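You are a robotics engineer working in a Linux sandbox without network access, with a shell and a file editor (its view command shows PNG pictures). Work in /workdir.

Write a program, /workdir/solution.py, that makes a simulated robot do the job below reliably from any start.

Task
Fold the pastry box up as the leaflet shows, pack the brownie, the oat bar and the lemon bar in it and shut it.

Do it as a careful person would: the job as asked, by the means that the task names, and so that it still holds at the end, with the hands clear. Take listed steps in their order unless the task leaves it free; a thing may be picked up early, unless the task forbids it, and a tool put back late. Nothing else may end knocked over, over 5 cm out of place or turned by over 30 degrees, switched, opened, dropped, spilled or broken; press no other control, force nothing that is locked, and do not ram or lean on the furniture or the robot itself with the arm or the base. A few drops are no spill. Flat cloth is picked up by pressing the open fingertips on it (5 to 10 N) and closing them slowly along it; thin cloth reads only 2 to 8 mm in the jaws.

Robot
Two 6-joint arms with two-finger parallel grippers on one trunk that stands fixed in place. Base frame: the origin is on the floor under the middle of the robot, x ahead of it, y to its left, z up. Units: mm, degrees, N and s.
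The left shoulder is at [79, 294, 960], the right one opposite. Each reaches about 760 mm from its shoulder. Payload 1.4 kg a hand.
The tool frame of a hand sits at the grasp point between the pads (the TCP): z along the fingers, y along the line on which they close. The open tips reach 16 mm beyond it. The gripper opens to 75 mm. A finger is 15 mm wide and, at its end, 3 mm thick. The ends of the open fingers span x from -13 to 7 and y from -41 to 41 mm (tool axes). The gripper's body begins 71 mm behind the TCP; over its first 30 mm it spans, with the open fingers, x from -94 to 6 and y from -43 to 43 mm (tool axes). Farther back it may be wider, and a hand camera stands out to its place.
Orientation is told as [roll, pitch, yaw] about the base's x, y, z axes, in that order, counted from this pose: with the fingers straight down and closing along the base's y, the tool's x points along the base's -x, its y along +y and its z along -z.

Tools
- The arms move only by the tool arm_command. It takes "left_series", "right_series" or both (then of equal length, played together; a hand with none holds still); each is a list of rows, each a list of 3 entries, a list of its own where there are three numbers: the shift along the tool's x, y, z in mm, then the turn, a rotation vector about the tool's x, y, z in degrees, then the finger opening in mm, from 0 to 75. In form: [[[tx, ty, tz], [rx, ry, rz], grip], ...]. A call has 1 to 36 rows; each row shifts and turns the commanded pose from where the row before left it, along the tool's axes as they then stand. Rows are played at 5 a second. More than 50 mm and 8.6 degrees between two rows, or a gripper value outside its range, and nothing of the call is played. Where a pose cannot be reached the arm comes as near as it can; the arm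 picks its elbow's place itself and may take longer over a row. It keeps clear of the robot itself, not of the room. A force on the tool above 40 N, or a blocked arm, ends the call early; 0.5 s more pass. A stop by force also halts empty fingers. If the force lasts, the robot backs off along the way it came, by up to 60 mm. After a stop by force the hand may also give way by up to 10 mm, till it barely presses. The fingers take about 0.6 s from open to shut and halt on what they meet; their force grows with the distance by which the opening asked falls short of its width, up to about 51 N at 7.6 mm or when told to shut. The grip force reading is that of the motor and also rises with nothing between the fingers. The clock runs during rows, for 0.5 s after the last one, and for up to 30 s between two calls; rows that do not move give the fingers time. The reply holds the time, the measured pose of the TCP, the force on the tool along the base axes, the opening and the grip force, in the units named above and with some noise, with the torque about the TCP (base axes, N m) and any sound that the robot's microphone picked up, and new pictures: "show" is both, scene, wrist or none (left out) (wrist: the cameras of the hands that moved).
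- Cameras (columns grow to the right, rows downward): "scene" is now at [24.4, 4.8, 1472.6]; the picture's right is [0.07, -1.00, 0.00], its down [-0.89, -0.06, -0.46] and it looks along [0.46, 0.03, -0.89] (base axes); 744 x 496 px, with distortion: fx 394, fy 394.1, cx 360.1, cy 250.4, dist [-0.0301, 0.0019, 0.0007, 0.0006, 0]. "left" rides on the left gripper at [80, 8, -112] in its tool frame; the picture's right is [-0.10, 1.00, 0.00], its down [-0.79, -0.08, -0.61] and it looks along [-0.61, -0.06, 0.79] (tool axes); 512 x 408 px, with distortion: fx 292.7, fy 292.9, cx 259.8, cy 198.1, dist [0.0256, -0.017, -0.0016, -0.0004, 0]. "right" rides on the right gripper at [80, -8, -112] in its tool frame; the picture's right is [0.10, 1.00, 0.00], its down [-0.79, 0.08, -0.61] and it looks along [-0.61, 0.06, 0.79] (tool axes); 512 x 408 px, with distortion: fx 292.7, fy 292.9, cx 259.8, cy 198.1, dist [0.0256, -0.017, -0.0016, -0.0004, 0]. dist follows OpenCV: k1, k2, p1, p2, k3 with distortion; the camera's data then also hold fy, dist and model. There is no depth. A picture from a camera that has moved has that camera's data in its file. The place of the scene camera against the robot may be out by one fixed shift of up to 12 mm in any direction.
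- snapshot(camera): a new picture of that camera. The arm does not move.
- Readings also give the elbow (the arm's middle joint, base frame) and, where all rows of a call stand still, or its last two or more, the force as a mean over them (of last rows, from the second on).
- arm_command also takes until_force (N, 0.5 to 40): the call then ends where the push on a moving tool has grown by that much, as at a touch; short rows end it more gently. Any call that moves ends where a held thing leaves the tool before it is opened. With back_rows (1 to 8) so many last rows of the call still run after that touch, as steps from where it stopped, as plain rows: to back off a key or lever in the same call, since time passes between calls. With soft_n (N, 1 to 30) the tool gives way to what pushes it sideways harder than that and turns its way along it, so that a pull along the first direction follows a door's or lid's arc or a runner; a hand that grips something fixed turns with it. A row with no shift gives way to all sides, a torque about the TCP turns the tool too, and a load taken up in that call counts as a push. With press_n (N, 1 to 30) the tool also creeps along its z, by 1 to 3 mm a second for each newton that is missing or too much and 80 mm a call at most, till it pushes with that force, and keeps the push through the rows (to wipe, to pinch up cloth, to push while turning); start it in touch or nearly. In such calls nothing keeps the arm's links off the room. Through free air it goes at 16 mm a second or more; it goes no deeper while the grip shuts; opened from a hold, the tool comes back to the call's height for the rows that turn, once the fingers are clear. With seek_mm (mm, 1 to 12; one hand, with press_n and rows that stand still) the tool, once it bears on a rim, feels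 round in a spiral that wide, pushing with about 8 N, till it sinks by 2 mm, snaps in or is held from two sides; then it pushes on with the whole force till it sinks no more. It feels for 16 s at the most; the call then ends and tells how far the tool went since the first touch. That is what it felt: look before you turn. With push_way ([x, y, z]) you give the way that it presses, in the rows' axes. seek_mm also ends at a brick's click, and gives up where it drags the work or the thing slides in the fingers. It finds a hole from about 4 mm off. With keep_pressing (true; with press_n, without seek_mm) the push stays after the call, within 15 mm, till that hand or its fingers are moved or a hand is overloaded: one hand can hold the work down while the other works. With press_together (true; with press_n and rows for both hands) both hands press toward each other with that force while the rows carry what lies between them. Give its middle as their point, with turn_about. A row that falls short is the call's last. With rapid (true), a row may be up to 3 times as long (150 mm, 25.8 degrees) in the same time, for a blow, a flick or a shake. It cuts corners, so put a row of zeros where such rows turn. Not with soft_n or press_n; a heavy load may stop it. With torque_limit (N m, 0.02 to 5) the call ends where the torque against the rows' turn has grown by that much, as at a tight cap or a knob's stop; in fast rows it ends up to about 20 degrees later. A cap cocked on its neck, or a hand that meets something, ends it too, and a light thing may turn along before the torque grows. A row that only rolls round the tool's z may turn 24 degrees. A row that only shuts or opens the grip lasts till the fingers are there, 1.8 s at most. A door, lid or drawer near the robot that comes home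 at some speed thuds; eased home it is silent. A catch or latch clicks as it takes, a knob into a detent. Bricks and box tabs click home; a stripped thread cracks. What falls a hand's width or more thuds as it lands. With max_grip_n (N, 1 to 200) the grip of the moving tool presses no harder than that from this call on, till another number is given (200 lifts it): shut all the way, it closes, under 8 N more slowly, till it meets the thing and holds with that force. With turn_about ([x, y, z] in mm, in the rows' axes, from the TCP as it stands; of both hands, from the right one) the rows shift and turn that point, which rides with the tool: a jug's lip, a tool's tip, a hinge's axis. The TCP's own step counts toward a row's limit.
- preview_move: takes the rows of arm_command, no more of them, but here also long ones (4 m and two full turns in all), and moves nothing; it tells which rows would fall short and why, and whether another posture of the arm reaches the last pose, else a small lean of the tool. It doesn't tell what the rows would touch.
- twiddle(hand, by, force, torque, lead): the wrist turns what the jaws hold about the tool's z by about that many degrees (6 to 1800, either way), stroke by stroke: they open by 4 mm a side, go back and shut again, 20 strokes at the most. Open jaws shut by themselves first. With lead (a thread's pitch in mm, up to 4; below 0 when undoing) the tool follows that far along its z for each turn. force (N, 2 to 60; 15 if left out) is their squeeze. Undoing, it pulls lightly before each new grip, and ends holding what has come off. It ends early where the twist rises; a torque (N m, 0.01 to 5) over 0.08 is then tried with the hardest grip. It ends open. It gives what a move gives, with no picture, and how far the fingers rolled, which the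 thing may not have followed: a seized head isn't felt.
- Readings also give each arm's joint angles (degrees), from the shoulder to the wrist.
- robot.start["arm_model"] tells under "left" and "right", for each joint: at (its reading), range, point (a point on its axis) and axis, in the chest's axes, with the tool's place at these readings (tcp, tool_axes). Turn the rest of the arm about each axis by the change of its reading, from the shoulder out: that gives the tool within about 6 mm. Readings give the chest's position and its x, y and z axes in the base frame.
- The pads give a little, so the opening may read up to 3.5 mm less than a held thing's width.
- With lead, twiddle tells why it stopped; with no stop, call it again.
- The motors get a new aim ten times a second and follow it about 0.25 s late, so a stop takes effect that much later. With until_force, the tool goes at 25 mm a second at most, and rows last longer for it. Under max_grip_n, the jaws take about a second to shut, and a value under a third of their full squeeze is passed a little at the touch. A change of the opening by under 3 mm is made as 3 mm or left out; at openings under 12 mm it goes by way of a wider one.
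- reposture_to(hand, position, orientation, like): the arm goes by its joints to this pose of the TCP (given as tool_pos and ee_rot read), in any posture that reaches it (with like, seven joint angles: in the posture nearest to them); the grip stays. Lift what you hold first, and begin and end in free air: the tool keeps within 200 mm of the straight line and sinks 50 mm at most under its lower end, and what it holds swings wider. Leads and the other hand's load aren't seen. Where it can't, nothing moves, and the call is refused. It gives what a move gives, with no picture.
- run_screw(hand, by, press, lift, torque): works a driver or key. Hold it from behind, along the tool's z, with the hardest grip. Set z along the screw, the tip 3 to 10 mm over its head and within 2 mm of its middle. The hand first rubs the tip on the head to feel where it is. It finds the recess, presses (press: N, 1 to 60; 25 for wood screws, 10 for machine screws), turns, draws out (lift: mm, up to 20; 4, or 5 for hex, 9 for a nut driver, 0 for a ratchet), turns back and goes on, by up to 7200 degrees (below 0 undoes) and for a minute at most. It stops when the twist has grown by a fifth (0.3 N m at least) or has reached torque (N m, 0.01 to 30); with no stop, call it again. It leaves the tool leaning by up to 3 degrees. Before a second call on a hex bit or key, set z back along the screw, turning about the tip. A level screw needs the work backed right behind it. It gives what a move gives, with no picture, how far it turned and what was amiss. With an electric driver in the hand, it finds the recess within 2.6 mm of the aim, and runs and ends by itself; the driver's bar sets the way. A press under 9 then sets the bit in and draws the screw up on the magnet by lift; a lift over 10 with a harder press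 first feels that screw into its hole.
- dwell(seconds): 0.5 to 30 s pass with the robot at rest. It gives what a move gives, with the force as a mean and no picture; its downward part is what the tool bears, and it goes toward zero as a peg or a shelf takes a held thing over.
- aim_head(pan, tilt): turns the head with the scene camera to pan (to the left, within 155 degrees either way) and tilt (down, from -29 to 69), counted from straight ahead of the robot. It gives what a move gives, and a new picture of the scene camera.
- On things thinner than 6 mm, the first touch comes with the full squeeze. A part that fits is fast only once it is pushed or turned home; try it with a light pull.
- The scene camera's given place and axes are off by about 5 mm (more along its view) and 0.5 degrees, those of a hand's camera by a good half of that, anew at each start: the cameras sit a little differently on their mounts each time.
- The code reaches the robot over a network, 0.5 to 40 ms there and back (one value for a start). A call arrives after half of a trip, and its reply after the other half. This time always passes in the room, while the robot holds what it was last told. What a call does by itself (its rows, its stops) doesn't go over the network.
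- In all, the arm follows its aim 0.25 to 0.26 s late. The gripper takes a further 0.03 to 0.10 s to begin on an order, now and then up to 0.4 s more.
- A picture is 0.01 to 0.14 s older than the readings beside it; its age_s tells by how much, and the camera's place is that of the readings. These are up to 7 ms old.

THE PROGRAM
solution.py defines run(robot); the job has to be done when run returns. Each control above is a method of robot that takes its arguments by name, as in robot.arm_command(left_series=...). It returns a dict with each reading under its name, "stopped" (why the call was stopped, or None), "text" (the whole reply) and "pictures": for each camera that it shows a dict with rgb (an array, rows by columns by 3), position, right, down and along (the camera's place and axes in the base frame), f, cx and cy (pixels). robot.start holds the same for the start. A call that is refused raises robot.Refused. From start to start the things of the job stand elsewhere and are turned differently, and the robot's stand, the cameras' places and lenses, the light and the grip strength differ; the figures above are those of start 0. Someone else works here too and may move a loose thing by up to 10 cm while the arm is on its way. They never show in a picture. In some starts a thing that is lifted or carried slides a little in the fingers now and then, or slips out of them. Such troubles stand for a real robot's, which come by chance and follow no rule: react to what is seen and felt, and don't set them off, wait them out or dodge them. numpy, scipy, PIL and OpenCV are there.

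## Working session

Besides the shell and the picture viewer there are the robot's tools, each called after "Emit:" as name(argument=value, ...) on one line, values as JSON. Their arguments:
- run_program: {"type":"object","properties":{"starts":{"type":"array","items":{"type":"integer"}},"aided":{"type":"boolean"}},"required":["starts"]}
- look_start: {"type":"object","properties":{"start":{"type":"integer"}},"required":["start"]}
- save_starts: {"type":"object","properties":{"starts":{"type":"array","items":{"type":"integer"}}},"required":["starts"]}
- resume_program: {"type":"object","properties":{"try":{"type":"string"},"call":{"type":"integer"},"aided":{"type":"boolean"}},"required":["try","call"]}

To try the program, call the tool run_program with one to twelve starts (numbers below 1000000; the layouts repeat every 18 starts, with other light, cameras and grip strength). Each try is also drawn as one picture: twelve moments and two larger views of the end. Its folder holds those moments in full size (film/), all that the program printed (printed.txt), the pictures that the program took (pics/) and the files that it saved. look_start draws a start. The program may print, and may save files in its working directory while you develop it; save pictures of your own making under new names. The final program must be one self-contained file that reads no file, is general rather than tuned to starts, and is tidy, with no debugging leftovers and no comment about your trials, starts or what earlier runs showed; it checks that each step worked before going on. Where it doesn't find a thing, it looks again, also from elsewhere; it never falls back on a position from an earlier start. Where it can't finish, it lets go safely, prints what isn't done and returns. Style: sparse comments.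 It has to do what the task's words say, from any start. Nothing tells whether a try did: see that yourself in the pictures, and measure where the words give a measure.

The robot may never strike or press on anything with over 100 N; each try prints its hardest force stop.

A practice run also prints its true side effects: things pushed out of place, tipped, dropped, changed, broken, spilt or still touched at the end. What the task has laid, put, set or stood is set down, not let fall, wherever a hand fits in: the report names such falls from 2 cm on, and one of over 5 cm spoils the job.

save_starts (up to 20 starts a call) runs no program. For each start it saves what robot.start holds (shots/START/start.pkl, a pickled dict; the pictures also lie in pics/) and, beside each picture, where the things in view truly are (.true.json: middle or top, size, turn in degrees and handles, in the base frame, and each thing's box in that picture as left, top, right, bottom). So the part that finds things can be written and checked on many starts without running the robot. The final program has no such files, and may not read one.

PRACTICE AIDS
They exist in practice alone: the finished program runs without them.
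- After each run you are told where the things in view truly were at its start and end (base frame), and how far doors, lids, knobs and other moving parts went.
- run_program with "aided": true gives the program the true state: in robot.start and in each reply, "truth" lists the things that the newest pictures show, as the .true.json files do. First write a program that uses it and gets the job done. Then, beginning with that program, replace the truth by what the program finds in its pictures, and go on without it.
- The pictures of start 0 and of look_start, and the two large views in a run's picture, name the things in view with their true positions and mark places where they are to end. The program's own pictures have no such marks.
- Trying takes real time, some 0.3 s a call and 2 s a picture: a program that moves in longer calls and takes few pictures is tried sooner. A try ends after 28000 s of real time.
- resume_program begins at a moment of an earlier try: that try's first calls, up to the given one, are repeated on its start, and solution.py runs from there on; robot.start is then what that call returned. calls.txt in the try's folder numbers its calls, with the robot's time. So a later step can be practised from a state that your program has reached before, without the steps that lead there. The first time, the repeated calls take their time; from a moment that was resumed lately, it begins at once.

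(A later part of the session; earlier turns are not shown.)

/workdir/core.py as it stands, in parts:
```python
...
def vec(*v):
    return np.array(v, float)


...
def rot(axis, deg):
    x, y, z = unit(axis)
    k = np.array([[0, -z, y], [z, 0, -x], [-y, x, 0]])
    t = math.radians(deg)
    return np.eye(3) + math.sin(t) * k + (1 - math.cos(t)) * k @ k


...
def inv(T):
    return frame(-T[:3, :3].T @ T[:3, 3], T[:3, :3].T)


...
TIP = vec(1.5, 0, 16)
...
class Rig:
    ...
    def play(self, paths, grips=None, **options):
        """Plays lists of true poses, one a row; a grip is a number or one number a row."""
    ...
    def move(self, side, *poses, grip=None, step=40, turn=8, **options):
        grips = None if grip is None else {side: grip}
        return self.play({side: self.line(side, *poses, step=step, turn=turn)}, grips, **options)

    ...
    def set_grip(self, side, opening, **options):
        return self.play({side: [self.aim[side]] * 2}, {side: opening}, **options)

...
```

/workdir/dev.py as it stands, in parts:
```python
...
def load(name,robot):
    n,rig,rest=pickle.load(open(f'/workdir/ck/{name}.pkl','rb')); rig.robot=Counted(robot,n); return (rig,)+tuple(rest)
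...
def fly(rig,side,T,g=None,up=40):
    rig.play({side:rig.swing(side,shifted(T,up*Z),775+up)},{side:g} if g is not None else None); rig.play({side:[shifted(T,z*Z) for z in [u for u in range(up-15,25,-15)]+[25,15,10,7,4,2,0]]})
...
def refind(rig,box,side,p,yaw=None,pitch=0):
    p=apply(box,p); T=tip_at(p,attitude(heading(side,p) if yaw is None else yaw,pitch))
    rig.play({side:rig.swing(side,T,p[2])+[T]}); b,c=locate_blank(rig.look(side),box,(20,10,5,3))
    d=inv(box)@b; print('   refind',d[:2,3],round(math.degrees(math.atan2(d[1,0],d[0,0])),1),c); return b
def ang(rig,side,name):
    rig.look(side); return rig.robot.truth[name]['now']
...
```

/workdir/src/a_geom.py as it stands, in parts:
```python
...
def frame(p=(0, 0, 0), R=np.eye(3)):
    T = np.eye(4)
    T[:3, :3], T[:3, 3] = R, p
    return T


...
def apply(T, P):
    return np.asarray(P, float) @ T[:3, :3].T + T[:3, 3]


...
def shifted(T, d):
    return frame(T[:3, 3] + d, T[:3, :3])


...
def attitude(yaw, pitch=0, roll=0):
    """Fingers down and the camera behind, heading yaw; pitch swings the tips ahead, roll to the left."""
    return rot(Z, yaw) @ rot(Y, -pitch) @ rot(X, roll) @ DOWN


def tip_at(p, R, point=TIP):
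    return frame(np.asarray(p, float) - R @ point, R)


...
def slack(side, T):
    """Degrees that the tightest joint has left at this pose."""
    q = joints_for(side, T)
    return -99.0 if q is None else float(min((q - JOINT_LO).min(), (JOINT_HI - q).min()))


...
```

```bash
cd /workdir && cat dev.py && cat solution.py && cat mont.py build.py
```

```text
import sys,pickle,os,time
sys.path.insert(0,'/workdir')
from core import *
np.set_printoptions(precision=1,suppress=True,linewidth=170)
class Counted:
    def __init__(s,robot,n=0): s.r=robot; s.n=n; s.start=robot.start; s.Refused=robot.Refused; s.truth={}
    def __getattr__(s,k):
        f=getattr(s.r,k)
        def g(**a):
            s.n+=1; r=f(**a)
            for t in r.get('truth') or []: s.truth[t['name'].replace('pastry box ','')]=t
            if r.get('truth'): s.fresh=[t['name'].replace('pastry box ','') for t in r['truth']]
            for l in r['text'].split('\n'):
                if l.split(':')[0] not in r and 'joints allow' not in l and l.strip(): print('  [%d] TEXT'%s.n,l[:300])
            for k2 in r:
                if 'sound' in k2 or (k2=='stopped' and r[k2]): print('  [%d]'%s.n,k2,r[k2])
            return r
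        return g
def save(name,rig,*rest):
    r=rig.robot; rig.robot=None; rd=rig.reading; rig.reading={k:v for k,v in rd.items() if k!='pictures'}
    pickle.dump((r.n,rig,rest),open(f'/workdir/ck/{name}.pkl','wb')); rig.robot=r; rig.reading=rd; print('CHECKPOINT',name,'call',r.n)
def load(name,robot):
    n,rig,rest=pickle.load(open(f'/workdir/ck/{name}.pkl','rb')); rig.robot=Counted(robot,n); return (rig,)+tuple(rest)
SHORT={'left side':'Ls','right side':'Rs','left front ear':'LFe','right front ear':'RFe','left back ear':'LBe','right back ear':'RBe','front wall':'FW','wall top':'WT','inner wall':'IW','back wall':'BW','lid':'lid','left lid wing':'Lw','right lid wing':'Rw','lid flap':'flap'}
def truth(rig,tag='',cam='scene'):
    v=rig.look(cam); r=rig.robot; b=r.truth.get('pastry box')
    print(f'[{r.n}] {tag}:','(%d %d %d y%d t%d)'%(*b['centre'],b['yaw'],b['tilt']) if 'pastry box' in r.fresh else '',' '.join(f"{SHORT[k]}={r.truth[k]['now']:.0f}" for k in SHORT if k in r.fresh and abs(r.truth[k]['now'])>0.5))
    return v
def status(rig,side,box,tag=''):
    print('   ',tag,side,'tip',apply(inv(box),rig.tip(side)),'aim',apply(inv(box),apply(rig.aim[side],TIP)),'F',box[:3,:3].T@rig.reading[side+'_ft_force'],'open',rig.reading[side+'_opening'])
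toe=vec(7,0,16)
def fly(rig,side,T,g=None,up=40):
    rig.play({side:rig.swing(side,shifted(T,up*Z),775+up)},{side:g} if g is not None else None); rig.play({side:[shifted(T,z*Z) for z in [u for u in range(up-15,25,-15)]+[25,15,10,7,4,2,0]]})
def away(rig,side,up=70):
    rig.move(side,shifted(rig.aim[side],up*Z),step=20); rig.play({side:rig.swing(side,park_pose(side),830)})
def heading(side,p): return math.degrees(math.atan2(p[1]-300*SIDE[side],p[0]-60))
def about(p,axis,deg): return frame(p)@frame(R=rot(axis,deg))@frame(-np.asarray(p,float))
def both(rig,tag,side,box):
    T=inv(box)@rig.pose(side); o=rig.reading[side+'_opening']
    print('   ',tag,'tips',apply(T,(1.5,o/2,16)),apply(T,(1.5,-o/2,16)),'aimz',round(apply(inv(box)@rig.aim[side],TIP)[2]-apply(T,TIP)[2],1),'F',box[:3,:3].T@rig.reading[side+'_ft_force'],'open',o,'gf',rig.reading[side+'_gripper_force'])
def refind(rig,box,side,p,yaw=None,pitch=0):
    p=apply(box,p); T=tip_at(p,attitude(heading(side,p) if yaw is None else yaw,pitch))
    rig.play({side:rig.swing(side,T,p[2])+[T]}); b,c=locate_blank(rig.look(side),box,(20,10,5,3))
    d=inv(box)@b; print('   refind',d[:2,3],round(math.degrees(math.atan2(d[1,0],d[0,0])),1),c); return b
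def ang(rig,side,name):
    rig.look(side); return rig.robot.truth[name]['now']
def pinch_lift(rig,box,side,h,u,reach,yaw,angles,G=13,P=8,name=None,rate=2,pitch=0,pt=TIP,back=0):
    a=np.cross(u,Z)
    def pose(inner,outer,press=0):
        d=outer-inner; R=rot(a,math.degrees(math.atan2(d[2],d@u)))@attitude(yaw,pitch)
        return box@tip_at((inner+outer)/2-press*Z,R,pt)
    def edge(th): return h+rot(a,th)@(u*reach-Z*1.2)
    i0=h-u*(72-reach)+Z*1.5; o0=edge(0)+u*3
    fly(rig,side,pose(i0,o0,-2),75)
    rig.play({side:[pose(i0,o0,p) for p in list(range(0,P,2))+[P,P,P]]})
    i1=i0+3*u
    rig.play({side:[pose(i1,edge(0),P)]*6},{side:40},max_grip_n=max(G,16)); rig.play({side:[pose(i1,edge(0),P)]*2},{side:40},max_grip_n=G); both(rig,'G%d P%d'%(G,P),side,box)
    last=0; out=[]
    for th in angles:
        rig.play({side:[pose(i1,edge(t),P) for t in np.linspace(last,th,1+math.ceil(abs(th-last)/rate))[1:]]})
        out.append('%g:%.1f(%.0f)'%(th,ang(rig,side,name),rig.reading[side+'_gripper_force'])); last=th
        if rig.reading[side+'_gripper_force']<1: break
    if back and rig.reading[side+'_gripper_force']>=1:
        rig.play({side:[pose(i1,edge(t),P) for t in np.arange(last,back,-1.0)]})
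    rig.set_grip(side,75); rig.move(side,rig.aim[side]@frame((0,0,-30)),step=10); rig.move(side,shifted(rig.aim[side],40*Z),step=20)
    print(' '.join(out),'end',ang(rig,side,name))
def hold(rig,box,side,p,pitch=25,press=6,dyaw=0):
    p=apply(box,vec(p[0],p[1],3)); T=tip_at(p,attitude(heading(side,p)+dyaw,pitch),toe)
    fly(rig,side,shifted(T,2*Z),0); rig.play({side:[shifted(T,-d*Z) for d in list(np.arange(0,press,2))+[press]*2]})
    print('   hold',side,rig.reading[side+'_ft_force'],apply(inv(box)@rig.pose(side),toe))
_play=Rig.play
def checked_play(self,paths,grips=None,**o):
    n=max(len(p) for p in paths.values()); worst=999
    for i in list(range(0,n,2))+[n-1]:
        S=[arm_spheres(s,paths[s][min(i,len(paths[s])-1)] if s in paths else self.aim[s],self.hands[s].grip) for s in SIDE]
        if S[0] is not None and S[1] is not None: worst=min(worst,gap(*S))
    if worst<10: print('   GAP',round(worst))
    if worst<-3: raise Failed('arms collide')
    return _play(self,paths,grips,**o)
Rig.play=checked_play
def best_hold(box,side,others,near,need=30):
    best=None
    for x in range(-75,76,15):
        for y in range(-80,81,20):
            p=apply(box,(x,y,3))
            for pitch in (15,30,45,60):
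                for dy,roll in ((0,0),(0,20),(0,-20)):
                    T=tip_at(p,attitude(heading(side,p)+dy,pitch,roll),toe)
                    if slack(side,T)<6: continue
                    g=min(gap(arm_spheres(side,T,0),S) for S in others)
                    c=np.hypot(x-near[0],y-near[1])+5*max(0,need-g)+0.2*abs(roll)+0.1*pitch
                    if best is None or c<best[0]: best=c,T,(x,y,pitch,roll,round(g))
    print('   best hold',best[2]); return best[1]
def press(rig,box,side,T,depth):
    fly(rig,side,shifted(T,2*Z),0); rig.play({side:[shifted(T,-d*Z) for d in list(np.arange(0,depth,2))+[depth]*2]})
    print('   hold',side,rig.reading[side+'_ft_force'],apply(inv(box)@rig.pose(side),toe))
import sys; sys.path.insert(0,'/workdir')
from dev import *
def run(robot):
    rig,box=load('cal_340_110',robot)
    side='left'; u=X; h=vec(91.3,0,1.5); a=np.cross(u,Z); name='right side'; reach=55.3
    for G,P,pitch,pt in ((14,11,0,TIP),(14,11,25,toe),(14,11,-15,vec(-4,0,16))):
        box=refind(rig,box,side,(60,0,70))
        def pose(inner,outer,press=0):
            d=outer-inner; R=rot(a,math.degrees(math.atan2(d[2],d@u)))@attitude(-90,pitch)
            return box@tip_at((inner+outer)/2-press*Z,R,pt)
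        def edge(th): return h+rot(a,th)@(u*reach-Z*1.2)
        i0=h-u*(72-reach)+Z*1.5; o0=edge(0)+u*3
        if slack(side,pose(i0,o0))<2: print('no reach'); continue
        fly(rig,side,pose(i0,o0,-2),75)
        rig.play({side:[pose(i0,o0,p) for p in list(range(0,P,2))+[P,P,P]]})
        i1=i0+3*u
        rig.play({side:[pose(i1,edge(0),P)]*7},{side:40},max_grip_n=G)
        print(G,P,pitch)
        for th in (0,3,6,9,11,12,13,14,15,16,17,18,19,20,22,24,28,32,40):
            rig.play({side:[pose(i1,edge(t),P) for t in (th-0.5,th)]})
            A=ang(rig,side,name); T=inv(box)@rig.pose(side); o=rig.reading[side+'_opening']
            po=apply(T,pt+Y*o/2); pi=apply(T,pt-Y*o/2)
            rel=rot(a,-A)@(po-h)
            print('%d %.1f r%.1f z%.1f in%.1f,%.1f g%.0f t%.2f'%(th,A,rel[0],rel[2],pi[0],pi[2],rig.reading[side+'_gripper_force'],a@box[:3,:3].T@rig.reading[side+'_ft_torque']),end='|')
            if rig.reading[side+'_gripper_force']<1: break
        print()
        rig.set_grip(side,75); rig.move(side,rig.aim[side]@frame((0,0,-30)),step=10); rig.move(side,shifted(rig.aim[side],40*Z),step=20)
import sys,cv2,numpy as np
# usage: mont.py out cols scale files...   (hand pictures are turned upright with prefix r:)
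out,cols,sc=sys.argv[1],int(sys.argv[2]),float(sys.argv[3]); ims=[]
for f in sys.argv[4:]:
    r=f.startswith('r:'); f=f[2:] if r else f
    im=cv2.imread(f)
    if r: im=im[::-1,::-1].copy()
    im=cv2.resize(im,None,fx=sc,fy=sc,interpolation=cv2.INTER_CUBIC if sc>1 else cv2.INTER_AREA)
    cv2.putText(im,f.split('/')[-1][:-4],(4,14),0,0.45,(0,255,255),1); ims.append(im)
H=max(i.shape[0] for i in ims);W=max(i.shape[1] for i in ims);n=-(-len(ims)//cols)
M=np.zeros((H*n,W*cols,3),np.uint8)
for k,i in enumerate(ims): M[k//cols*H:k//cols*H+i.shape[0],k%cols*W:k%cols*W+i.shape[1]]=i
cv2.imwrite(out,M)
import glob,sys
src='\n\n'.join(open(f).read() for f in sorted(glob.glob('/workdir/src/*.py')))
open('/workdir/core.py','w').write(src)
```

View /workdir/start0/pics/000_scene.png

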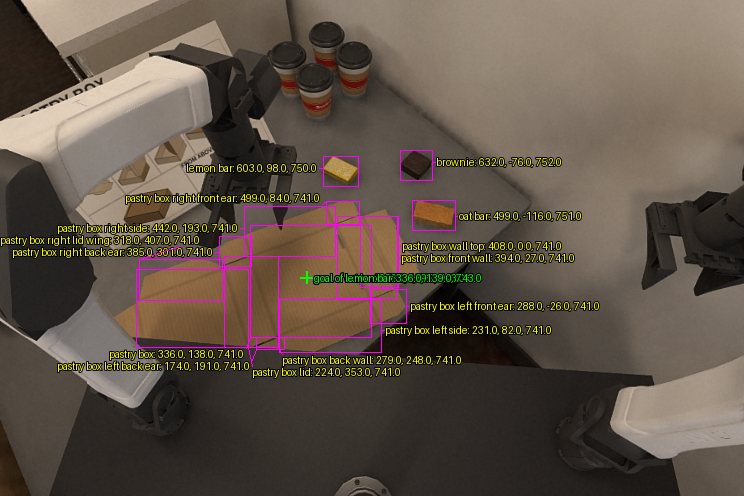

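```bash
cd /workdir && ls v runs runs/027* runs/027*/film | head -100; cat shots/17/pics/000_scene.true.json | head -60
```

```text
runs:
002_start7
003_start7
004_start0
005_start15
006_start15
007_start15
008_start15
009_start15
010_start15
011_start15
012_start17
013_start17
013_start3
014_start17
015_start17
016_start17
017_start17
018_start17
019_start17
020_start17
021_start17
022_start17
023_start17
024_start17
025_start17
026_start17
027_start17

runs/027_start17:
calls.txt
film
film.png
pics
printed.txt
solution.py

runs/027_start17/film:
00_55s.png
01_63s.png
02_74s.png
03_80s.png
04_85s.png
05_97s.png
06_102s.png
07_114s.png
08_120s.png
09_128s.png
10_144s.png
11_144s.png

v:
a.png
b.png
m0.png
m1.png
m2.png
{"time_s": 0.0, "things": [{"name": "pastry box", "centre": [335.0, 117.0, 741.0], "size": [183.0, 193.0, 3.0], "yaw": 45.0, "tilt": 0, "foot_top_z": [740.0, 743.0], "box": [282, 230, 392, 333]}, {"name": "brownie", "centre": [464.0, -205.0, 752.0], "size": [55.0, 55.0, 24.0], "yaw": 97.0, "tilt": 0, "foot_top_z": [740.0, 764.0], "box": [460, 233, 487, 256]}, {"name": "pastry box inside", "top": [334.0, 118.0, 743.0], "size": [156.0, 156.0], "yaw": 45.0}, {"name": "oat bar", "centre": [552.0, -158.0, 751.0], "size": [85.0, 45.0, 22.0], "yaw": 122.0, "tilt": 0, "foot_top_z": [740.0, 762.0], "box": [435, 200, 463, 225]}, {"name": "lemon bar", "centre": [673.0, -78.0, 750.0], "size": [70.0, 45.0, 21.0], "yaw": -169.0, "tilt": 0, "foot_top_z": [740.0, 761.0], "box": [415, 162, 435, 186]}, {"name": "pastry box left side", "centre": [250.0, 33.0, 741.0], "moves": "turns", "axis": [-0.7, 0.71, 0.0], "pivot": [270.0, 52.0, 741.0], "now": 0.0, "shut_open": [90.0, 0.0], "box": [326, 284, 407, 342]}, {"name": "pastry box front wall", "centre": [422.0, 28.0, 741.0],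 "moves": "turns", "axis": [-0.71, -0.7, 0.0], "pivot": [403.0, 48.0, 741.0], "now": -0.0, "shut_open": [90.0, 0.0], "box": [347, 221, 410, 284]}, {"name": "pastry box left front ear", "centre": [336.0, -54.0, 741.0], "handles": [[360.0, -63.0, 741.0]], "moves": "turns", "axis": [-0.71, -0.7, 0.0], "pivot": [315.0, -34.0, 741.0], "now": -0.0, "shut_open": [90.0, 0.0], "box": [392, 271, 422, 301]}, {"name": "pastry box wall top", "centre": [444.0, 6.0, 741.0], "moves": "turns", "axis": [-0.71, -0.7, 0.0], "pivot": [441.0, 9.0, 741.0], "now": -0.0, "shut_open": [90.0, 0.0], "box": [367, 221, 411, 270]}, {"name": "pastry box back wall", "centre": [247.0, 205.0, 741.0], "moves": "turns", "axis": [0.71, 0.7, 0.0], "pivot": [267.0, 185.0, 741.0], "now": -0.0, "shut_open": [90.0, 0.0], "box": [261, 271, 324, 337]}, {"name": "pastry box right side", "centre": [420.0, 200.0, 741.0], "moves": "turns", "axis": [0.7, -0.71, 0.0], "pivot": [400.0, 181.0, 741.0], "now": 0.0, "shut_open": [90.0, 0.0], "box": [272, 221, 346, 271]}, {"name": "pastry box left back ear", "centre": [164.0, 120.0, 741.0], "handles": [[156.0, 144.0, 741.0]], "moves": "turns", "axis": [0.71, 0.7, 0.0], "pivot": [184.0, 99.0, 741.0], "now": 0.0, "shut_open": [90.0, 0.0], "box": [321, 333, 331, 339]}, {"name": "pastry box inner wall", "centre": [465.0, -15.0, 741.0], "handles": [[479.0, -29.0, 741.0]], "moves": "turns", "axis": [-0.71, -0.7, 0.0], "pivot": [446.0, 4.0, 741.0], "now": -0.0, "shut_open": [90.0, 0.0], "box": [368, 213, 427, 268]}, {"name": "pastry box right front ear", "centre": [506.0, 113.0, 741.0], "handles": [[518.0, 94.0, 741.0]], "moves": "turns", "axis": [-0.71, -0.7, 0.0], "pivot": [485.0, 134.0, 741.0], "now": -0.0, "shut_open": [90.0, 0.0], "box": [340, 220, 357, 230]}, {"name": "pastry box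 right back ear", "centre": [333.0, 287.0, 741.0], "handles": [[314.0, 301.0, 741.0]], "moves": "turns", "axis": [0.71, 0.7, 0.0], "pivot": [355.0, 267.0, 741.0], "now": 0.0, "shut_open": [90.0, 0.0], "box": [252, 256, 282, 284]}, {"name": "pastry box lid", "centre": [164.0, 290.0, 741.0], "moves": "turns", "axis": [0.71, 0.7, 0.0], "pivot": [228.0, 224.0, 741.0], "now": 0.0, "shut_open": [90.0, 0.0], "box": [207, 286, 294, 334]}]}
```

```bash
cd /workdir && cat > solution.py <<'E'
import sys; sys.path.insert(0,'/workdir')
from dev import *
def run(robot):
    rig,box=load('cal_340_110',robot)
    side='left'; reach=55.3
    for s,name,G,P,pitch,pt,mode in ((1,'right side',14,11,0,TIP,'hold'),(1,'right side',14,11,25,toe,'hold'),(1,'right side',16,12,25,toe,'fast'),(-1,'left side',16,12,0,TIP,'fast')):
        u=s*X; h=vec(s*91.3,0,1.5); a=np.cross(u,Z)
        box=refind(rig,box,side,(40*s,0,70))
        def pose(inner,outer,press=0):
            d=outer-inner; R=rot(a,math.degrees(math.atan2(d[2],d@u)))@attitude(-90,pitch)
            return box@tip_at((inner+outer)/2-press*Z,R,pt)
        def edge(th): return h+rot(a,th)@(u*reach-Z*1.2)
        i0=h-u*7+Z*1.5; o0=edge(0)+u*4
        if slack(side,pose(i0,o0))<2: print('no reach'); continue
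        fly(rig,side,pose(i0,o0,-2),66)
        rig.play({side:[pose(i0,o0,p) for p in list(range(0,P,2))+[P,P,P]]})
        i1=i0+4*u
        rig.play({side:[pose(i1,edge(0),P)]*7},{side:40},max_grip_n=G)
        print(name,G,P,pitch,mode)
        def rep(th):
            A=ang(rig,side,name); T=inv(box)@rig.pose(side); o=rig.reading[side+'_opening']
            po=apply(T,pt+s*Y*o/2); pi=apply(T,pt-s*Y*o/2)
            rel=rot(a,-A)@(po-h)
            print('%d t%.1f %.1f r%.1f z%.1f in%.1f,%.1f g%.0f'%(th,rig.reading['time'],A,rel[0],rel[2],pi[0],pi[2],rig.reading[side+'_gripper_force']),end='|')
        rep(0)
        if mode=='hold':
            rig.play({side:[pose(i1,edge(t),P) for t in range(2,11,2)]}); rep(10)
            for k in range(5): rig.play({side:[rig.aim[side]]*7}); rep(10)
        else:
            rig.play({side:[pose(i1,edge(t),P) for t in range(3,43,3)]}); rep(42)
            for k in range(2): rig.play({side:[rig.aim[side]]*7}); rep(42)
        rig.set_grip(side,75); rig.move(side,rig.aim[side]@frame((0,0,-30)),step=10); rig.move(side,shifted(rig.aim[side],40*Z),step=20)
        print('end',ang(rig,side,name))
E
```

```text
(no output)
```

Emit:
resume_program(try="014_start17", call=40, aided=true)

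```text
start 17: the program ran to its end; ended at 150 s after 80 calls; force stops 0; side effects: none; picture: runs/028_start17/film.png
truly, at the start (base frame, mm): pastry box middle [335.0, 117.0, 741.0], turned 45.0 degrees; brownie middle [464.0, -205.0, 752.0], turned 97.0 degrees; pastry box inside top [334.0, 118.0, 743.0], turned 45.0 degrees; oat bar middle [552.0, -158.0, 751.0], turned 122.0 degrees; lemon bar middle [673.0, -78.0, 750.0], turned -169.0 degrees; pastry box left side middle [250.0, 33.0, 741.0], turned to 0.0 degrees (shut 90.0, open 0.0); pastry box front wall middle [422.0, 28.0, 741.0], turned to -0.0 degrees (shut 90.0, open 0.0); pastry box left front ear middle [336.0, -54.0, 741.0], turned to -0.0 degrees (shut 90.0, open 0.0); pastry box wall top middle [444.0, 6.0, 741.0], turned to -0.0 degrees (shut 90.0, open 0.0); pastry box back wall middle [247.0, 205.0, 741.0], turned to -0.0 degrees (shut 90.0, open 0.0); pastry box right side middle [420.0, 200.0, 741.0], turned to 0.0 degrees (shut 90.0, open 0.0); pastry box left back ear middle [164.0, 120.0, 741.0], turned to 0.0 degrees (shut 90.0, open 0.0); pastry box inner wall middle [465.0, -15.0, 741.0], turned to -0.0 degrees (shut 90.0, open 0.0); pastry box right front ear middle [506.0, 113.0, 741.0], turned to -0.0 degrees (shut 90.0, open 0.0); pastry box right back ear middle [333.0, 287.0, 741.0], turned to 0.0 degrees (shut 90.0, open 0.0); pastry box lid middle [164.0, 290.0, 741.0], turned to 0.0 degrees (shut 90.0, open 0.0)
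truly, at the end (base frame, mm): pastry box middle [326.0, 115.0, 742.0], turned 44.0 degrees; brownie middle [464.0, -205.0, 752.0], turned 97.0 degrees; pastry box inside top [324.0, 116.0, 743.0], turned 44.0 degrees; oat bar middle [552.0, -158.0, 751.0], turned 122.0 degrees; lemon bar middle [673.0, -78.0, 750.0], turned -169.0 degrees; pastry box left side middle [240.0, 32.0, 743.0], turned to 4.1 degrees (shut 90.0, open 0.0); pastry box left front ear middle [326.0, -56.0, 743.0], turned to 0.0 degrees (shut 90.0, open 0.0); pastry box front wall middle [412.0, 26.0, 742.0], turned to 0.0 degrees (shut 90.0, open 0.0); pastry box back wall middle [239.0, 204.0, 742.0], turned to -0.0 degrees (shut 90.0, open 0.0); pastry box wall top middle [434.0, 4.0, 742.0], turned to -0.0 degrees (shut 90.0, open 0.0); pastry box inner wall middle [455.0, -18.0, 741.0], turned to 0.0 degrees (shut 90.0, open 0.0); pastry box right side middle [411.0, 198.0, 742.0], turned to 0.0 degrees (shut 90.0, open 0.0); pastry box right back ear middle [326.0, 286.0, 742.0], turned to 0.2 degrees (shut 90.0, open 0.0); pastry box lid middle [156.0, 290.0, 741.0], turned to 0.0 degrees (shut 90.0, open 0.0); pastry box right lid wing middle [232.0, 368.0, 742.0], turned to 0.0 degrees (shut 90.0, open 0.0); box leaflet middle [479.0, 364.0, 873.0], turned -48.0 degrees
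truly, parts that move: pastry box left side turns from 90 (shut) to 0 (open) degrees: 0 at the start, 0 to 4.1 on the way, 4.1 at the end; pastry box front wall turns from 90 (shut) to 0 (open) degrees: -0 at the start, -0 to -0 on the way, 0 at the end; pastry box left front ear turns from 90 (shut) to 0 (open) degrees: -0 at the start, -0 to -0 on the way, 0 at the end; pastry box wall top turns from 90 (shut) to 0 (open) degrees: -0 at the start, -0 to -0 on the way, -0 at the end; pastry box back wall turns from 90 (shut) to 0 (open) degrees: -0 at the start, -0 to -0 on the way, -0 at the end; pastry box right side turns from 90 (shut) to 0 (open) degrees: 0 at the start, 0 to 9.8 on the way, 0 at the end; pastry box left back ear turns from 90 (shut) to 0 (open) degrees: 0 at the start, 0 to 0 on the way, 0 at the end; pastry box inner wall turns from 90 (shut) to 0 (open) degrees: -0 at the start, -0 to -0 on the way, 0 at the end
   refind [ 1.1 -0. ] 0.2 236
right side 14 11 0 hold
0 t70.1 -0.0 r56.2 z-2.6 in87.3,1.5 g10|10 t72.2 9.7 r54.8 z-2.6 in86.6,1.7 g15|10 t74.1 9.7 r54.9 z-2.6 in86.7,1.7 g14|10 t76.1 9.7 r54.9 z-2.6 in86.7,1.7 g14|10 t78.0 9.7 r54.9 z-2.6 in86.7,1.7 g13|10 t80.0 9.8 r54.9 z-2.7 in86.8,1.7 g13|10 t81.9 9.8 r54.9 z-2.7 in86.8,1.7 g13|end 0.0
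   refind [-0.3 -1.2] -0.1 249
right side 14 11 25 hold
0 t94.5 0.0 r55.8 z-3.7 in93.8,0.4 g14|10 t96.1 9.2 r55.3 z-4.0 in94.4,0.3 g11|10 t98.0 9.3 r55.1 z-4.0 in94.2,0.3 g12|10 t100.0 9.3 r55.1 z-3.9 in94.2,0.4 g11|10 t102.0 9.3 r55.2 z-3.9 in94.2,0.3 g11|10 t103.9 9.3 r55.2 z-3.9 in94.3,0.3 g11|10 t105.9 9.3 r55.2 z-3.9 in94.3,0.3 g10|end 0.0
   refind [ 1.2 -0.4] -0.0 249
right side 16 12 25 fast
0 t118.8 0.0 r55.9 z-4.7 in94.8,-0.4 g11|42 t122.2 0.0 r42.0 z27.4 in101.5,3.0 g0|42 t124.1 0.0 r41.7 z27.3 in101.6,3.1 g0|42 t126.0 0.0 r41.7 z27.3 in101.6,3.1 g0|end 0.0
   refind [-12.4   4.5] -1.0 202
left side 16 12 0 fast
0 t139.2 0.0 r-55.0 z-2.6 in-89.3,1.4 g14|42 t142.5 4.1 r-38.0 z25.0 in-96.2,4.1 g0|42 t144.5 4.1 r-38.0 z25.1 in-96.3,4.2 g0|42 t146.4 4.1 r-38.1 z25.1 in-96.3,4.2 g0|end 4.1
```

```bash
cd /workdir
cat > solution.py <<'E'
import sys; sys.path.insert(0,'/workdir')
from dev import *
def run(robot):
    rig,box=load('cal_340_110',robot)
    side='left'; reach=55.3
    for s,name,G,P,pitch,pt,mode in ((1,'right side',15,14,0,TIP,'bump'),(-1,'left side',15,14,0,TIP,'zero')):
        u=s*X; h=vec(s*91.3,0,1.5); a=np.cross(u,Z)
        box=refind(rig,box,side,(40*s,0,70))
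        def pose(inner,outer,press=0):
            d=outer-inner; R=rot(a,math.degrees(math.atan2(d[2],d@u)))@attitude(-90,pitch)
            return box@tip_at((inner+outer)/2-press*Z,R,pt)
        def edge(th): return h+rot(a,th)@(u*reach-Z*1.0)
        i0=h-u*11+Z*1.5; o0=edge(0)+u*3.5
        fly(rig,side,pose(i0,o0,-2),70)
        rig.play({side:[pose(i0,o0,p) for p in list(range(0,P,2))+[P,P,P]]})
        print('F',rig.reading[side+'_ft_force'])
        i1=i0+3.5*u
        rig.play({side:[pose(i1,edge(0),P)]*7},{side:40 if mode=='bump' else 0},max_grip_n=G)
        print(name,G,P,pitch,mode)
        def rep(th):
            A=ang(rig,side,name); T=inv(box)@rig.pose(side); o=rig.reading[side+'_opening']
            po=apply(T,pt+s*Y*o/2); pi=apply(T,pt-s*Y*o/2)
            print('%d %.1f o%.1f in%.1f,%.1f g%.0f F%s'%(th,A,o,pi[0],pi[2],rig.reading[side+'_gripper_force'],np.round(box[:3,:3].T@rig.reading[side+'_ft_force'])[[0,2]]))
        rep(0)
        for k,th in enumerate((4,8,12,16,20,24,28,32,36,40,45,50)):
            rig.play({side:[pose(i1,edge(t),P) for t in (th-3,th-2,th-1,th)]},{side:40-k%2*5 if mode=='bump' else 0},max_grip_n=G+0.5*(k+1)); rep(th)
            if rig.reading[side+'_opening']<45: break
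        rig.set_grip(side,75); rig.move(side,rig.aim[side]@frame((0,0,-30)),step=10); rig.move(side,shifted(rig.aim[side],40*Z),step=20)
        print('end',ang(rig,side,name))
E
```

```text
(no output)
```

Emit:
resume_program(try="014_start17", call=40, aided=true)

```text
start 17: the program ran to its end; ended at 105 s after 48 calls; force stops 0; side effects: none; picture: runs/029_start17/film.png
truly, at the start (base frame, mm): pastry box middle [335.0, 117.0, 741.0], turned 45.0 degrees; brownie middle [464.0, -205.0, 752.0], turned 97.0 degrees; pastry box inside top [334.0, 118.0, 743.0], turned 45.0 degrees; oat bar middle [552.0, -158.0, 751.0], turned 122.0 degrees; lemon bar middle [673.0, -78.0, 750.0], turned -169.0 degrees; pastry box left side middle [250.0, 33.0, 741.0], turned to 0.0 degrees (shut 90.0, open 0.0); pastry box front wall middle [422.0, 28.0, 741.0], turned to -0.0 degrees (shut 90.0, open 0.0); pastry box left front ear middle [336.0, -54.0, 741.0], turned to -0.0 degrees (shut 90.0, open 0.0); pastry box wall top middle [444.0, 6.0, 741.0], turned to -0.0 degrees (shut 90.0, open 0.0); pastry box back wall middle [247.0, 205.0, 741.0], turned to -0.0 degrees (shut 90.0, open 0.0); pastry box right side middle [420.0, 200.0, 741.0], turned to 0.0 degrees (shut 90.0, open 0.0); pastry box left back ear middle [164.0, 120.0, 741.0], turned to 0.0 degrees (shut 90.0, open 0.0); pastry box inner wall middle [465.0, -15.0, 741.0], turned to -0.0 degrees (shut 90.0, open 0.0); pastry box right front ear middle [506.0, 113.0, 741.0], turned to -0.0 degrees (shut 90.0, open 0.0); pastry box right back ear middle [333.0, 287.0, 741.0], turned to 0.0 degrees (shut 90.0, open 0.0); pastry box lid middle [164.0, 290.0, 741.0], turned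 to 0.0 degrees (shut 90.0, open 0.0)
truly, at the end (base frame, mm): pastry box middle [331.0, 114.0, 742.0], turned 44.0 degrees; brownie middle [464.0, -205.0, 752.0], turned 97.0 degrees; pastry box inside top [330.0, 115.0, 743.0], turned 44.0 degrees; oat bar middle [552.0, -158.0, 751.0], turned 122.0 degrees; lemon bar middle [673.0, -78.0, 750.0], turned -169.0 degrees; pastry box left side middle [246.0, 31.0, 743.0], turned to 3.9 degrees (shut 90.0, open 0.0); pastry box left front ear middle [332.0, -57.0, 743.0], turned to 0.0 degrees (shut 90.0, open 0.0); pastry box front wall middle [418.0, 25.0, 742.0], turned to 0.0 degrees (shut 90.0, open 0.0); pastry box back wall middle [245.0, 203.0, 741.0], turned to -0.0 degrees (shut 90.0, open 0.0); pastry box wall top middle [440.0, 3.0, 742.0], turned to -0.0 degrees (shut 90.0, open 0.0); pastry box inner wall middle [461.0, -19.0, 742.0], turned to -0.0 degrees (shut 90.0, open 0.0); pastry box right side middle [417.0, 197.0, 743.0], turned to 3.1 degrees (shut 90.0, open 0.0); pastry box right back ear middle [331.0, 285.0, 743.0], turned to 0.0 degrees (shut 90.0, open 0.0); pastry box lid middle [161.0, 288.0, 741.0], turned to 0.0 degrees (shut 90.0, open 0.0); pastry box right lid wing middle [237.0, 367.0, 742.0], turned to 0.0 degrees (shut 90.0, open 0.0); box leaflet middle [479.0, 364.0, 873.0], turned -48.0 degrees
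truly, parts that move: pastry box left side turns from 90 (shut) to 0 (open) degrees: 0 at the start, 0 to 19.9 on the way, 3.9 at the end; pastry box front wall turns from 90 (shut) to 0 (open) degrees: -0 at the start, -0 to -0 on the way, 0 at the end; pastry box left front ear turns from 90 (shut) to 0 (open) degrees: -0 at the start, -0 to -0 on the way, 0 at the end; pastry box wall top turns from 90 (shut) to 0 (open) degrees: -0 at the start, -0 to -0 on the way, -0 at the end; pastry box back wall turns from 90 (shut) to 0 (open) degrees: -0 at the start, -0 to -0 on the way, -0 at the end; pastry box right side turns from 90 (shut) to 0 (open) degrees: 0 at the start, 0 to 16.3 on the way, 3.1 at the end; pastry box left back ear turns from 90 (shut) to 0 (open) degrees: 0 at the start, 0 to 0 on the way, 0 at the end; pastry box inner wall turns from 90 (shut) to 0 (open) degrees: -0 at the start, -0 to -0 on the way, -0 at the end
   refind [ 0.8 -0.1] 0.2 240
F [1.4, 0.4, 24.9]
right side 15 14 0 bump
0 0.0 o64.3 in82.2,0.9 g14 F[ 1. 24.]
4 3.1 o64.3 in80.9,0.3 g14 F[ 2. 24.]
8 7.5 o64.0 in81.2,0.4 g13 F[ 3. 25.]
12 12.1 o63.7 in81.2,0.6 g14 F[ 1. 26.]
16 16.3 o63.4 in81.4,0.6 g14 F[ 0. 26.]
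20 3.1 o50.2 in84.9,1.7 g0 F[-5. 24.]
24 3.1 o34.9 in87.0,1.7 g0 F[-7. 25.]
end 3.1
   refind [ 0.3 -1.3] -0.1 188
F [1.3, -0.3, 28.8]
left side 15 14 0 zero
0 -0.0 o64.6 in-84.0,0.4 g14 F[ 0. 28.]
4 2.6 o64.6 in-83.1,0.3 g13 F[-6. 28.]
8 7.1 o64.6 in-83.1,0.4 g12 F[-3. 30.]
12 11.4 o64.3 in-83.1,0.2 g14 F[-3. 30.]
16 15.9 o64.0 in-83.4,-0.1 g15 F[-2. 28.]
20 19.9 o63.4 in-84.2,-0.1 g14 F[-0. 30.]
24 3.9 o49.6 in-87.7,1.4 g0 F[ 4. 27.]
28 3.9 o27.5 in-93.5,2.8 g0 F[ 8. 24.]
end 3.9
```

```bash
cd /workdir && ls runs/029_start17/pics | grep png | tr '\n' ' '; python3 - <<'E'
import cv2,glob,numpy as np
fs=sorted(glob.glob('runs/029_start17/pics/*left.png'))
print(len(fs))
im=cv2.imread(fs[4]); cv2.imwrite('v/a.png',cv2.resize(im,None,fx=2,fy=2,interpolation=cv2.INTER_CUBIC))
E
```

```text
053_left.png 059_left.png 061_left.png 063_left.png 066_left.png 068_left.png 070_left.png 073_left.png 077_left.png 079_left.png 086_left.png 088_left.png 090_left.png 092_left.png 095_left.png 097_left.png 099_left.png 101_left.png 106_left.png 19
```

View /workdir/v/a.png

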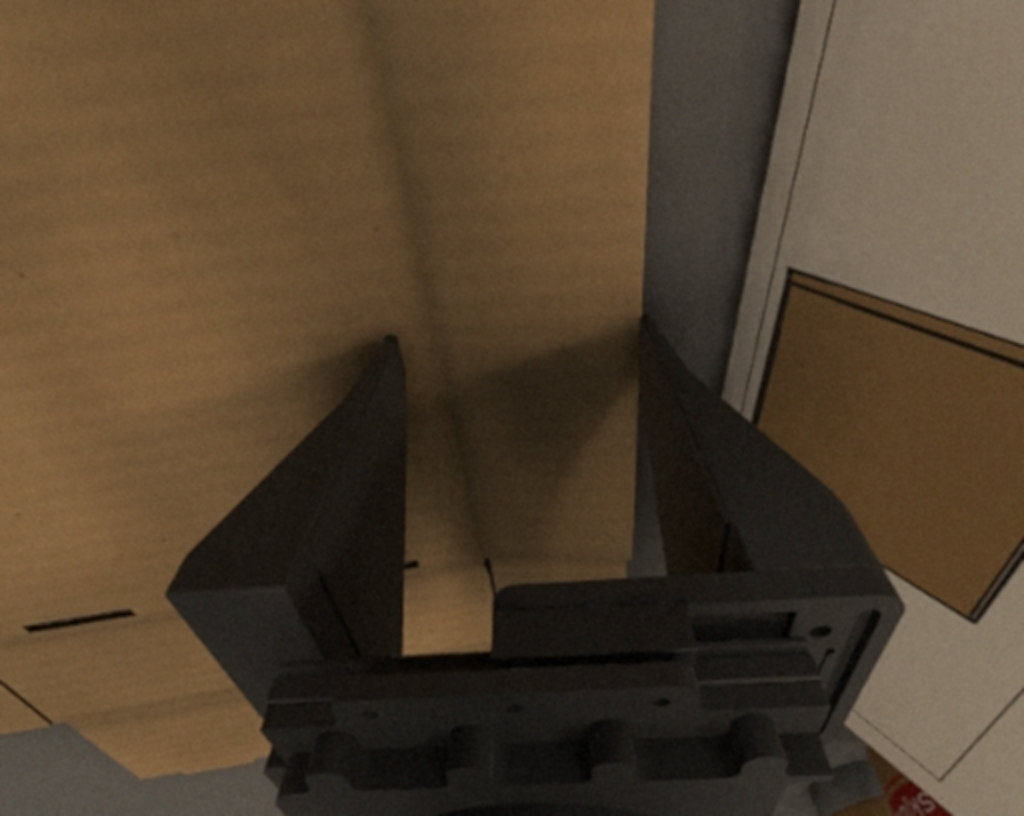

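```bash
cd /workdir && python3 - <<'E'
import cv2,glob,numpy as np
fs=sorted(glob.glob('runs/029_start17/pics/*left.png'))
def row(fs,cx,cy):
    return np.hstack([cv2.resize(np.clip(cv2.imread(f)[cy-20:cy+24,cx-15:cx+15].astype(float)*2,0,255).astype(np.uint8),None,fx=7,fy=7,interpolation=cv2.INTER_CUBIC) for f in fs])
cv2.imwrite('v/a.png',np.vstack([row(fs[1:6],322,160),row(fs[10:15],194,170),row(fs[11:16],322,160)]))
E
```

```text
(no output)
```

View /workdir/v/a.png

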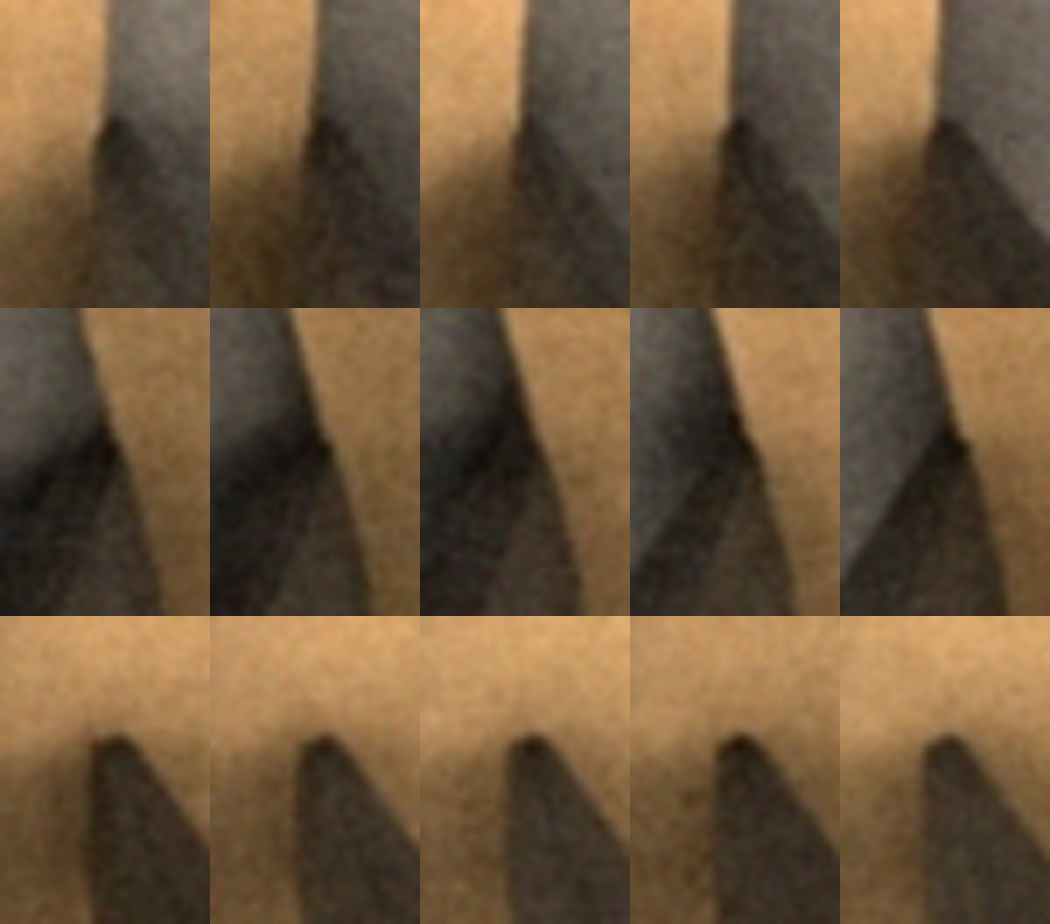

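```bash
cd /workdir && cat > solution.py <<'E'
import sys; sys.path.insert(0,'/workdir')
from dev import *
def run(robot):
    rig,box=load('cal_340_110',robot)
    side='left'; reach=55.3; pt=TIP; pitch=0
    for s,name,G,P in ((1,'right side',26,17),(-1,'left side',14,12),(-1,'left side',14,12),(-1,'left side',14,12)):
        u=s*X; h=vec(s*91.3,0,1.5); a=np.cross(u,Z)
        box=refind(rig,box,side,(40*s,0,70)); A0=ang(rig,side,name)
        def pose(inner,outer,press=0):
            d=outer-inner; R=rot(a,math.degrees(math.atan2(d[2],d@u)))@attitude(-90,pitch)
            return box@tip_at((inner+outer)/2-press*Z,R,pt)
        def edge(th): return h+rot(a,th)@(u*reach-Z*1.0)
        i0=h-u*11+Z*1.5; o0=edge(0)+u*3.5
        fly(rig,side,pose(i0,o0,-2),70)
        rig.play({side:[pose(i0,o0,p) for p in list(range(0,P,2))+[P,P,P]]})
        i1=i0+3.5*u
        rig.play({side:[pose(i1,edge(0),P)]*7},{side:40},max_grip_n=G)
        print(name,G,P,'from',A0)
        def rep(th):
            A=ang(rig,side,name); T=inv(box)@rig.pose(side); o=rig.reading[side+'_opening']
            pi=apply(T,pt-s*Y*o/2)
            print('%d %.1f o%.1f in%.1f g%.0f'%(th,A,o,pi[0],rig.reading[side+'_gripper_force']),end=' | ')
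        rep(0); print(rig.reading[side+'_ft_force'])
        for k,th in enumerate((5,10,15,20,25,30,35,40,45,50)):
            rig.play({side:[pose(i1,edge(t),P) for t in (th-4,th-3,th-2,th-1,th)]}); rep(th)
            if rig.reading[side+'_gripper_force']<2: break
        rig.set_grip(side,75); rig.move(side,rig.aim[side]@frame((0,0,-30)),step=10); rig.move(side,shifted(rig.aim[side],40*Z),step=20)
        print('end',ang(rig,side,name))
E
```

```text
(no output)
```

Emit:
resume_program(try="014_start17", call=40, aided=true)

```text
start 17: the program ran to its end; ended at 157 s after 104 calls; force stops 0; side effects: none; picture: runs/030_start17/film.png
truly, at the start (base frame, mm): pastry box middle [335.0, 117.0, 741.0], turned 45.0 degrees; brownie middle [464.0, -205.0, 752.0], turned 97.0 degrees; pastry box inside top [334.0, 118.0, 743.0], turned 45.0 degrees; oat bar middle [552.0, -158.0, 751.0], turned 122.0 degrees; lemon bar middle [673.0, -78.0, 750.0], turned -169.0 degrees; pastry box left side middle [250.0, 33.0, 741.0], turned to 0.0 degrees (shut 90.0, open 0.0); pastry box front wall middle [422.0, 28.0, 741.0], turned to -0.0 degrees (shut 90.0, open 0.0); pastry box left front ear middle [336.0, -54.0, 741.0], turned to -0.0 degrees (shut 90.0, open 0.0); pastry box wall top middle [444.0, 6.0, 741.0], turned to -0.0 degrees (shut 90.0, open 0.0); pastry box back wall middle [247.0, 205.0, 741.0], turned to -0.0 degrees (shut 90.0, open 0.0); pastry box right side middle [420.0, 200.0, 741.0], turned to 0.0 degrees (shut 90.0, open 0.0); pastry box left back ear middle [164.0, 120.0, 741.0], turned to 0.0 degrees (shut 90.0, open 0.0); pastry box inner wall middle [465.0, -15.0, 741.0], turned to -0.0 degrees (shut 90.0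, open 0.0); pastry box right front ear middle [506.0, 113.0, 741.0], turned to -0.0 degrees (shut 90.0, open 0.0); pastry box right back ear middle [333.0, 287.0, 741.0], turned to 0.0 degrees (shut 90.0, open 0.0); pastry box lid middle [164.0, 290.0, 741.0], turned to 0.0 degrees (shut 90.0, open 0.0)
truly, at the end (base frame, mm): pastry box middle [339.0, 132.0, 741.0], turned 47.0 degrees; brownie middle [464.0, -205.0, 752.0], turned 97.0 degrees; pastry box inside top [338.0, 133.0, 743.0], turned 47.0 degrees; oat bar middle [552.0, -158.0, 751.0], turned 122.0 degrees; lemon bar middle [673.0, -78.0, 750.0], turned -169.0 degrees; pastry box left side middle [262.0, 48.0, 757.0], turned to 35.0 degrees (shut 90.0, open 0.0); pastry box left front ear middle [352.0, -35.0, 757.0], turned to 0.1 degrees (shut 90.0, open 0.0); pastry box left back ear middle [172.0, 131.0, 757.0], turned to 0.0 degrees (shut 90.0, open 0.0); pastry box front wall middle [431.0, 48.0, 742.0], turned to 0.0 degrees (shut 90.0, open 0.0); pastry box back wall middle [248.0, 216.0, 742.0], turned to 0.0 degrees (shut 90.0, open 0.0); pastry box wall top middle [453.0, 27.0, 742.0], turned to -0.0 degrees (shut 90.0, open 0.0); pastry box right side middle [420.0, 220.0, 742.0], turned to 0.0 degrees (shut 90.0, open 0.0); pastry box inner wall middle [476.0, 6.0, 742.0], turned to -0.0 degrees (shut 90.0, open 0.0); pastry box right back ear middle [329.0, 303.0, 742.0], turned to 0.0 degrees (shut 90.0, open 0.0); pastry box lid middle [160.0, 297.0, 742.0], turned to -0.0 degrees (shut 90.0, open 0.0); pastry box right lid wing middle [231.0, 379.0, 742.0], turned to 0.0 degrees (shut 90.0, open 0.0)
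truly, parts that move: pastry box left side turns from 90 (shut) to 0 (open) degrees: 0 at the start, 0 to 69.8 on the way, 35 at the end; pastry box front wall turns from 90 (shut) to 0 (open) degrees: -0 at the start, -0 to 0.1 on the way, 0 at the end; pastry box left front ear turns from 90 (shut) to 0 (open) degrees: -0 at the start, -0 to 0.1 on the way, 0.1 at the end; pastry box wall top turns from 90 (shut) to 0 (open) degrees: -0 at the start, -0 to -0 on the way, -0 at the end; pastry box back wall turns from 90 (shut) to 0 (open) degrees: -0 at the start, -0 to -0 on the way, 0 at the end; pastry box right side turns from 90 (shut) to 0 (open) degrees: 0 at the start, 0 to 10 on the way, 0 at the end; pastry box left back ear turns from 90 (shut) to 0 (open) degrees: 0 at the start, 0 to 0 on the way, 0 at the end; pastry box inner wall turns from 90 (shut) to 0 (open) degrees: -0 at the start, -0 to -0 on the way, -0 at the end
   refind [0.7 0.1] 0.3 233
right side 26 17 from 0.0
0 0.1 o61.4 in83.2 g25 | [4.4, 0.6, 27.6]
5 4.6 o61.1 in83.5 g25 | 10 10.0 o61.1 in83.2 g23 | 15 0.0 o39.7 in90.2 g0 | end 0.0
   refind [-2.4 -1.1] -0.4 205
left side 14 12 from 0.0
0 0.0 o62.4 in-84.9 g12 | [0.7, -3.4, 24.4]
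5 4.2 o62.4 in-84.4 g10 | 10 9.7 o62.1 in-84.7 g9 | 15 14.7 o61.8 in-84.6 g15 | 20 20.0 o61.4 in-85.1 g12 | 25 4.0 o41.9 in-90.3 g0 | end 4.0
   refind [-1.  -0.2] -0.0 174
left side 14 12 from 4.0
0 6.1 o62.4 in-85.8 g12 | [0.9, -3.2, 27.4]
5 10.5 o62.1 in-85.9 g10 | 10 15.9 o61.8 in-86.0 g9 | 15 21.1 o61.4 in-86.5 g13 | 20 26.6 o61.1 in-86.8 g12 | 25 25.4 o53.1 in-95.2 g6 | 30 29.1 o51.2 in-96.7 g15 | 35 34.3 o50.6 in-97.3 g10 | 40 38.8 o50.6 in-96.7 g11 | 45 43.9 o50.6 in-96.7 g11 | 50 48.3 o50.6 in-96.0 g11 | end 19.0
   refind [13.5  6. ] 2.2 162
left side 14 12 from 19.0
0 19.0 o58.6 in-86.8 g11 | [-0.7, -2.8, 26.2]
5 23.1 o58.2 in-87.0 g9 | 10 28.9 o57.6 in-87.2 g13 | 15 34.4 o57.0 in-87.3 g10 | 20 40.1 o52.8 in-92.3 g7 | 25 44.3 o49.0 in-96.5 g14 | 30 49.0 o48.6 in-96.7 g13 | 35 54.4 o48.6 in-96.7 g11 | 40 59.1 o48.3 in-96.3 g10 | 45 64.1 o48.0 in-96.0 g9 | 50 69.8 o46.7 in-96.1 g8 | end 35.0
```

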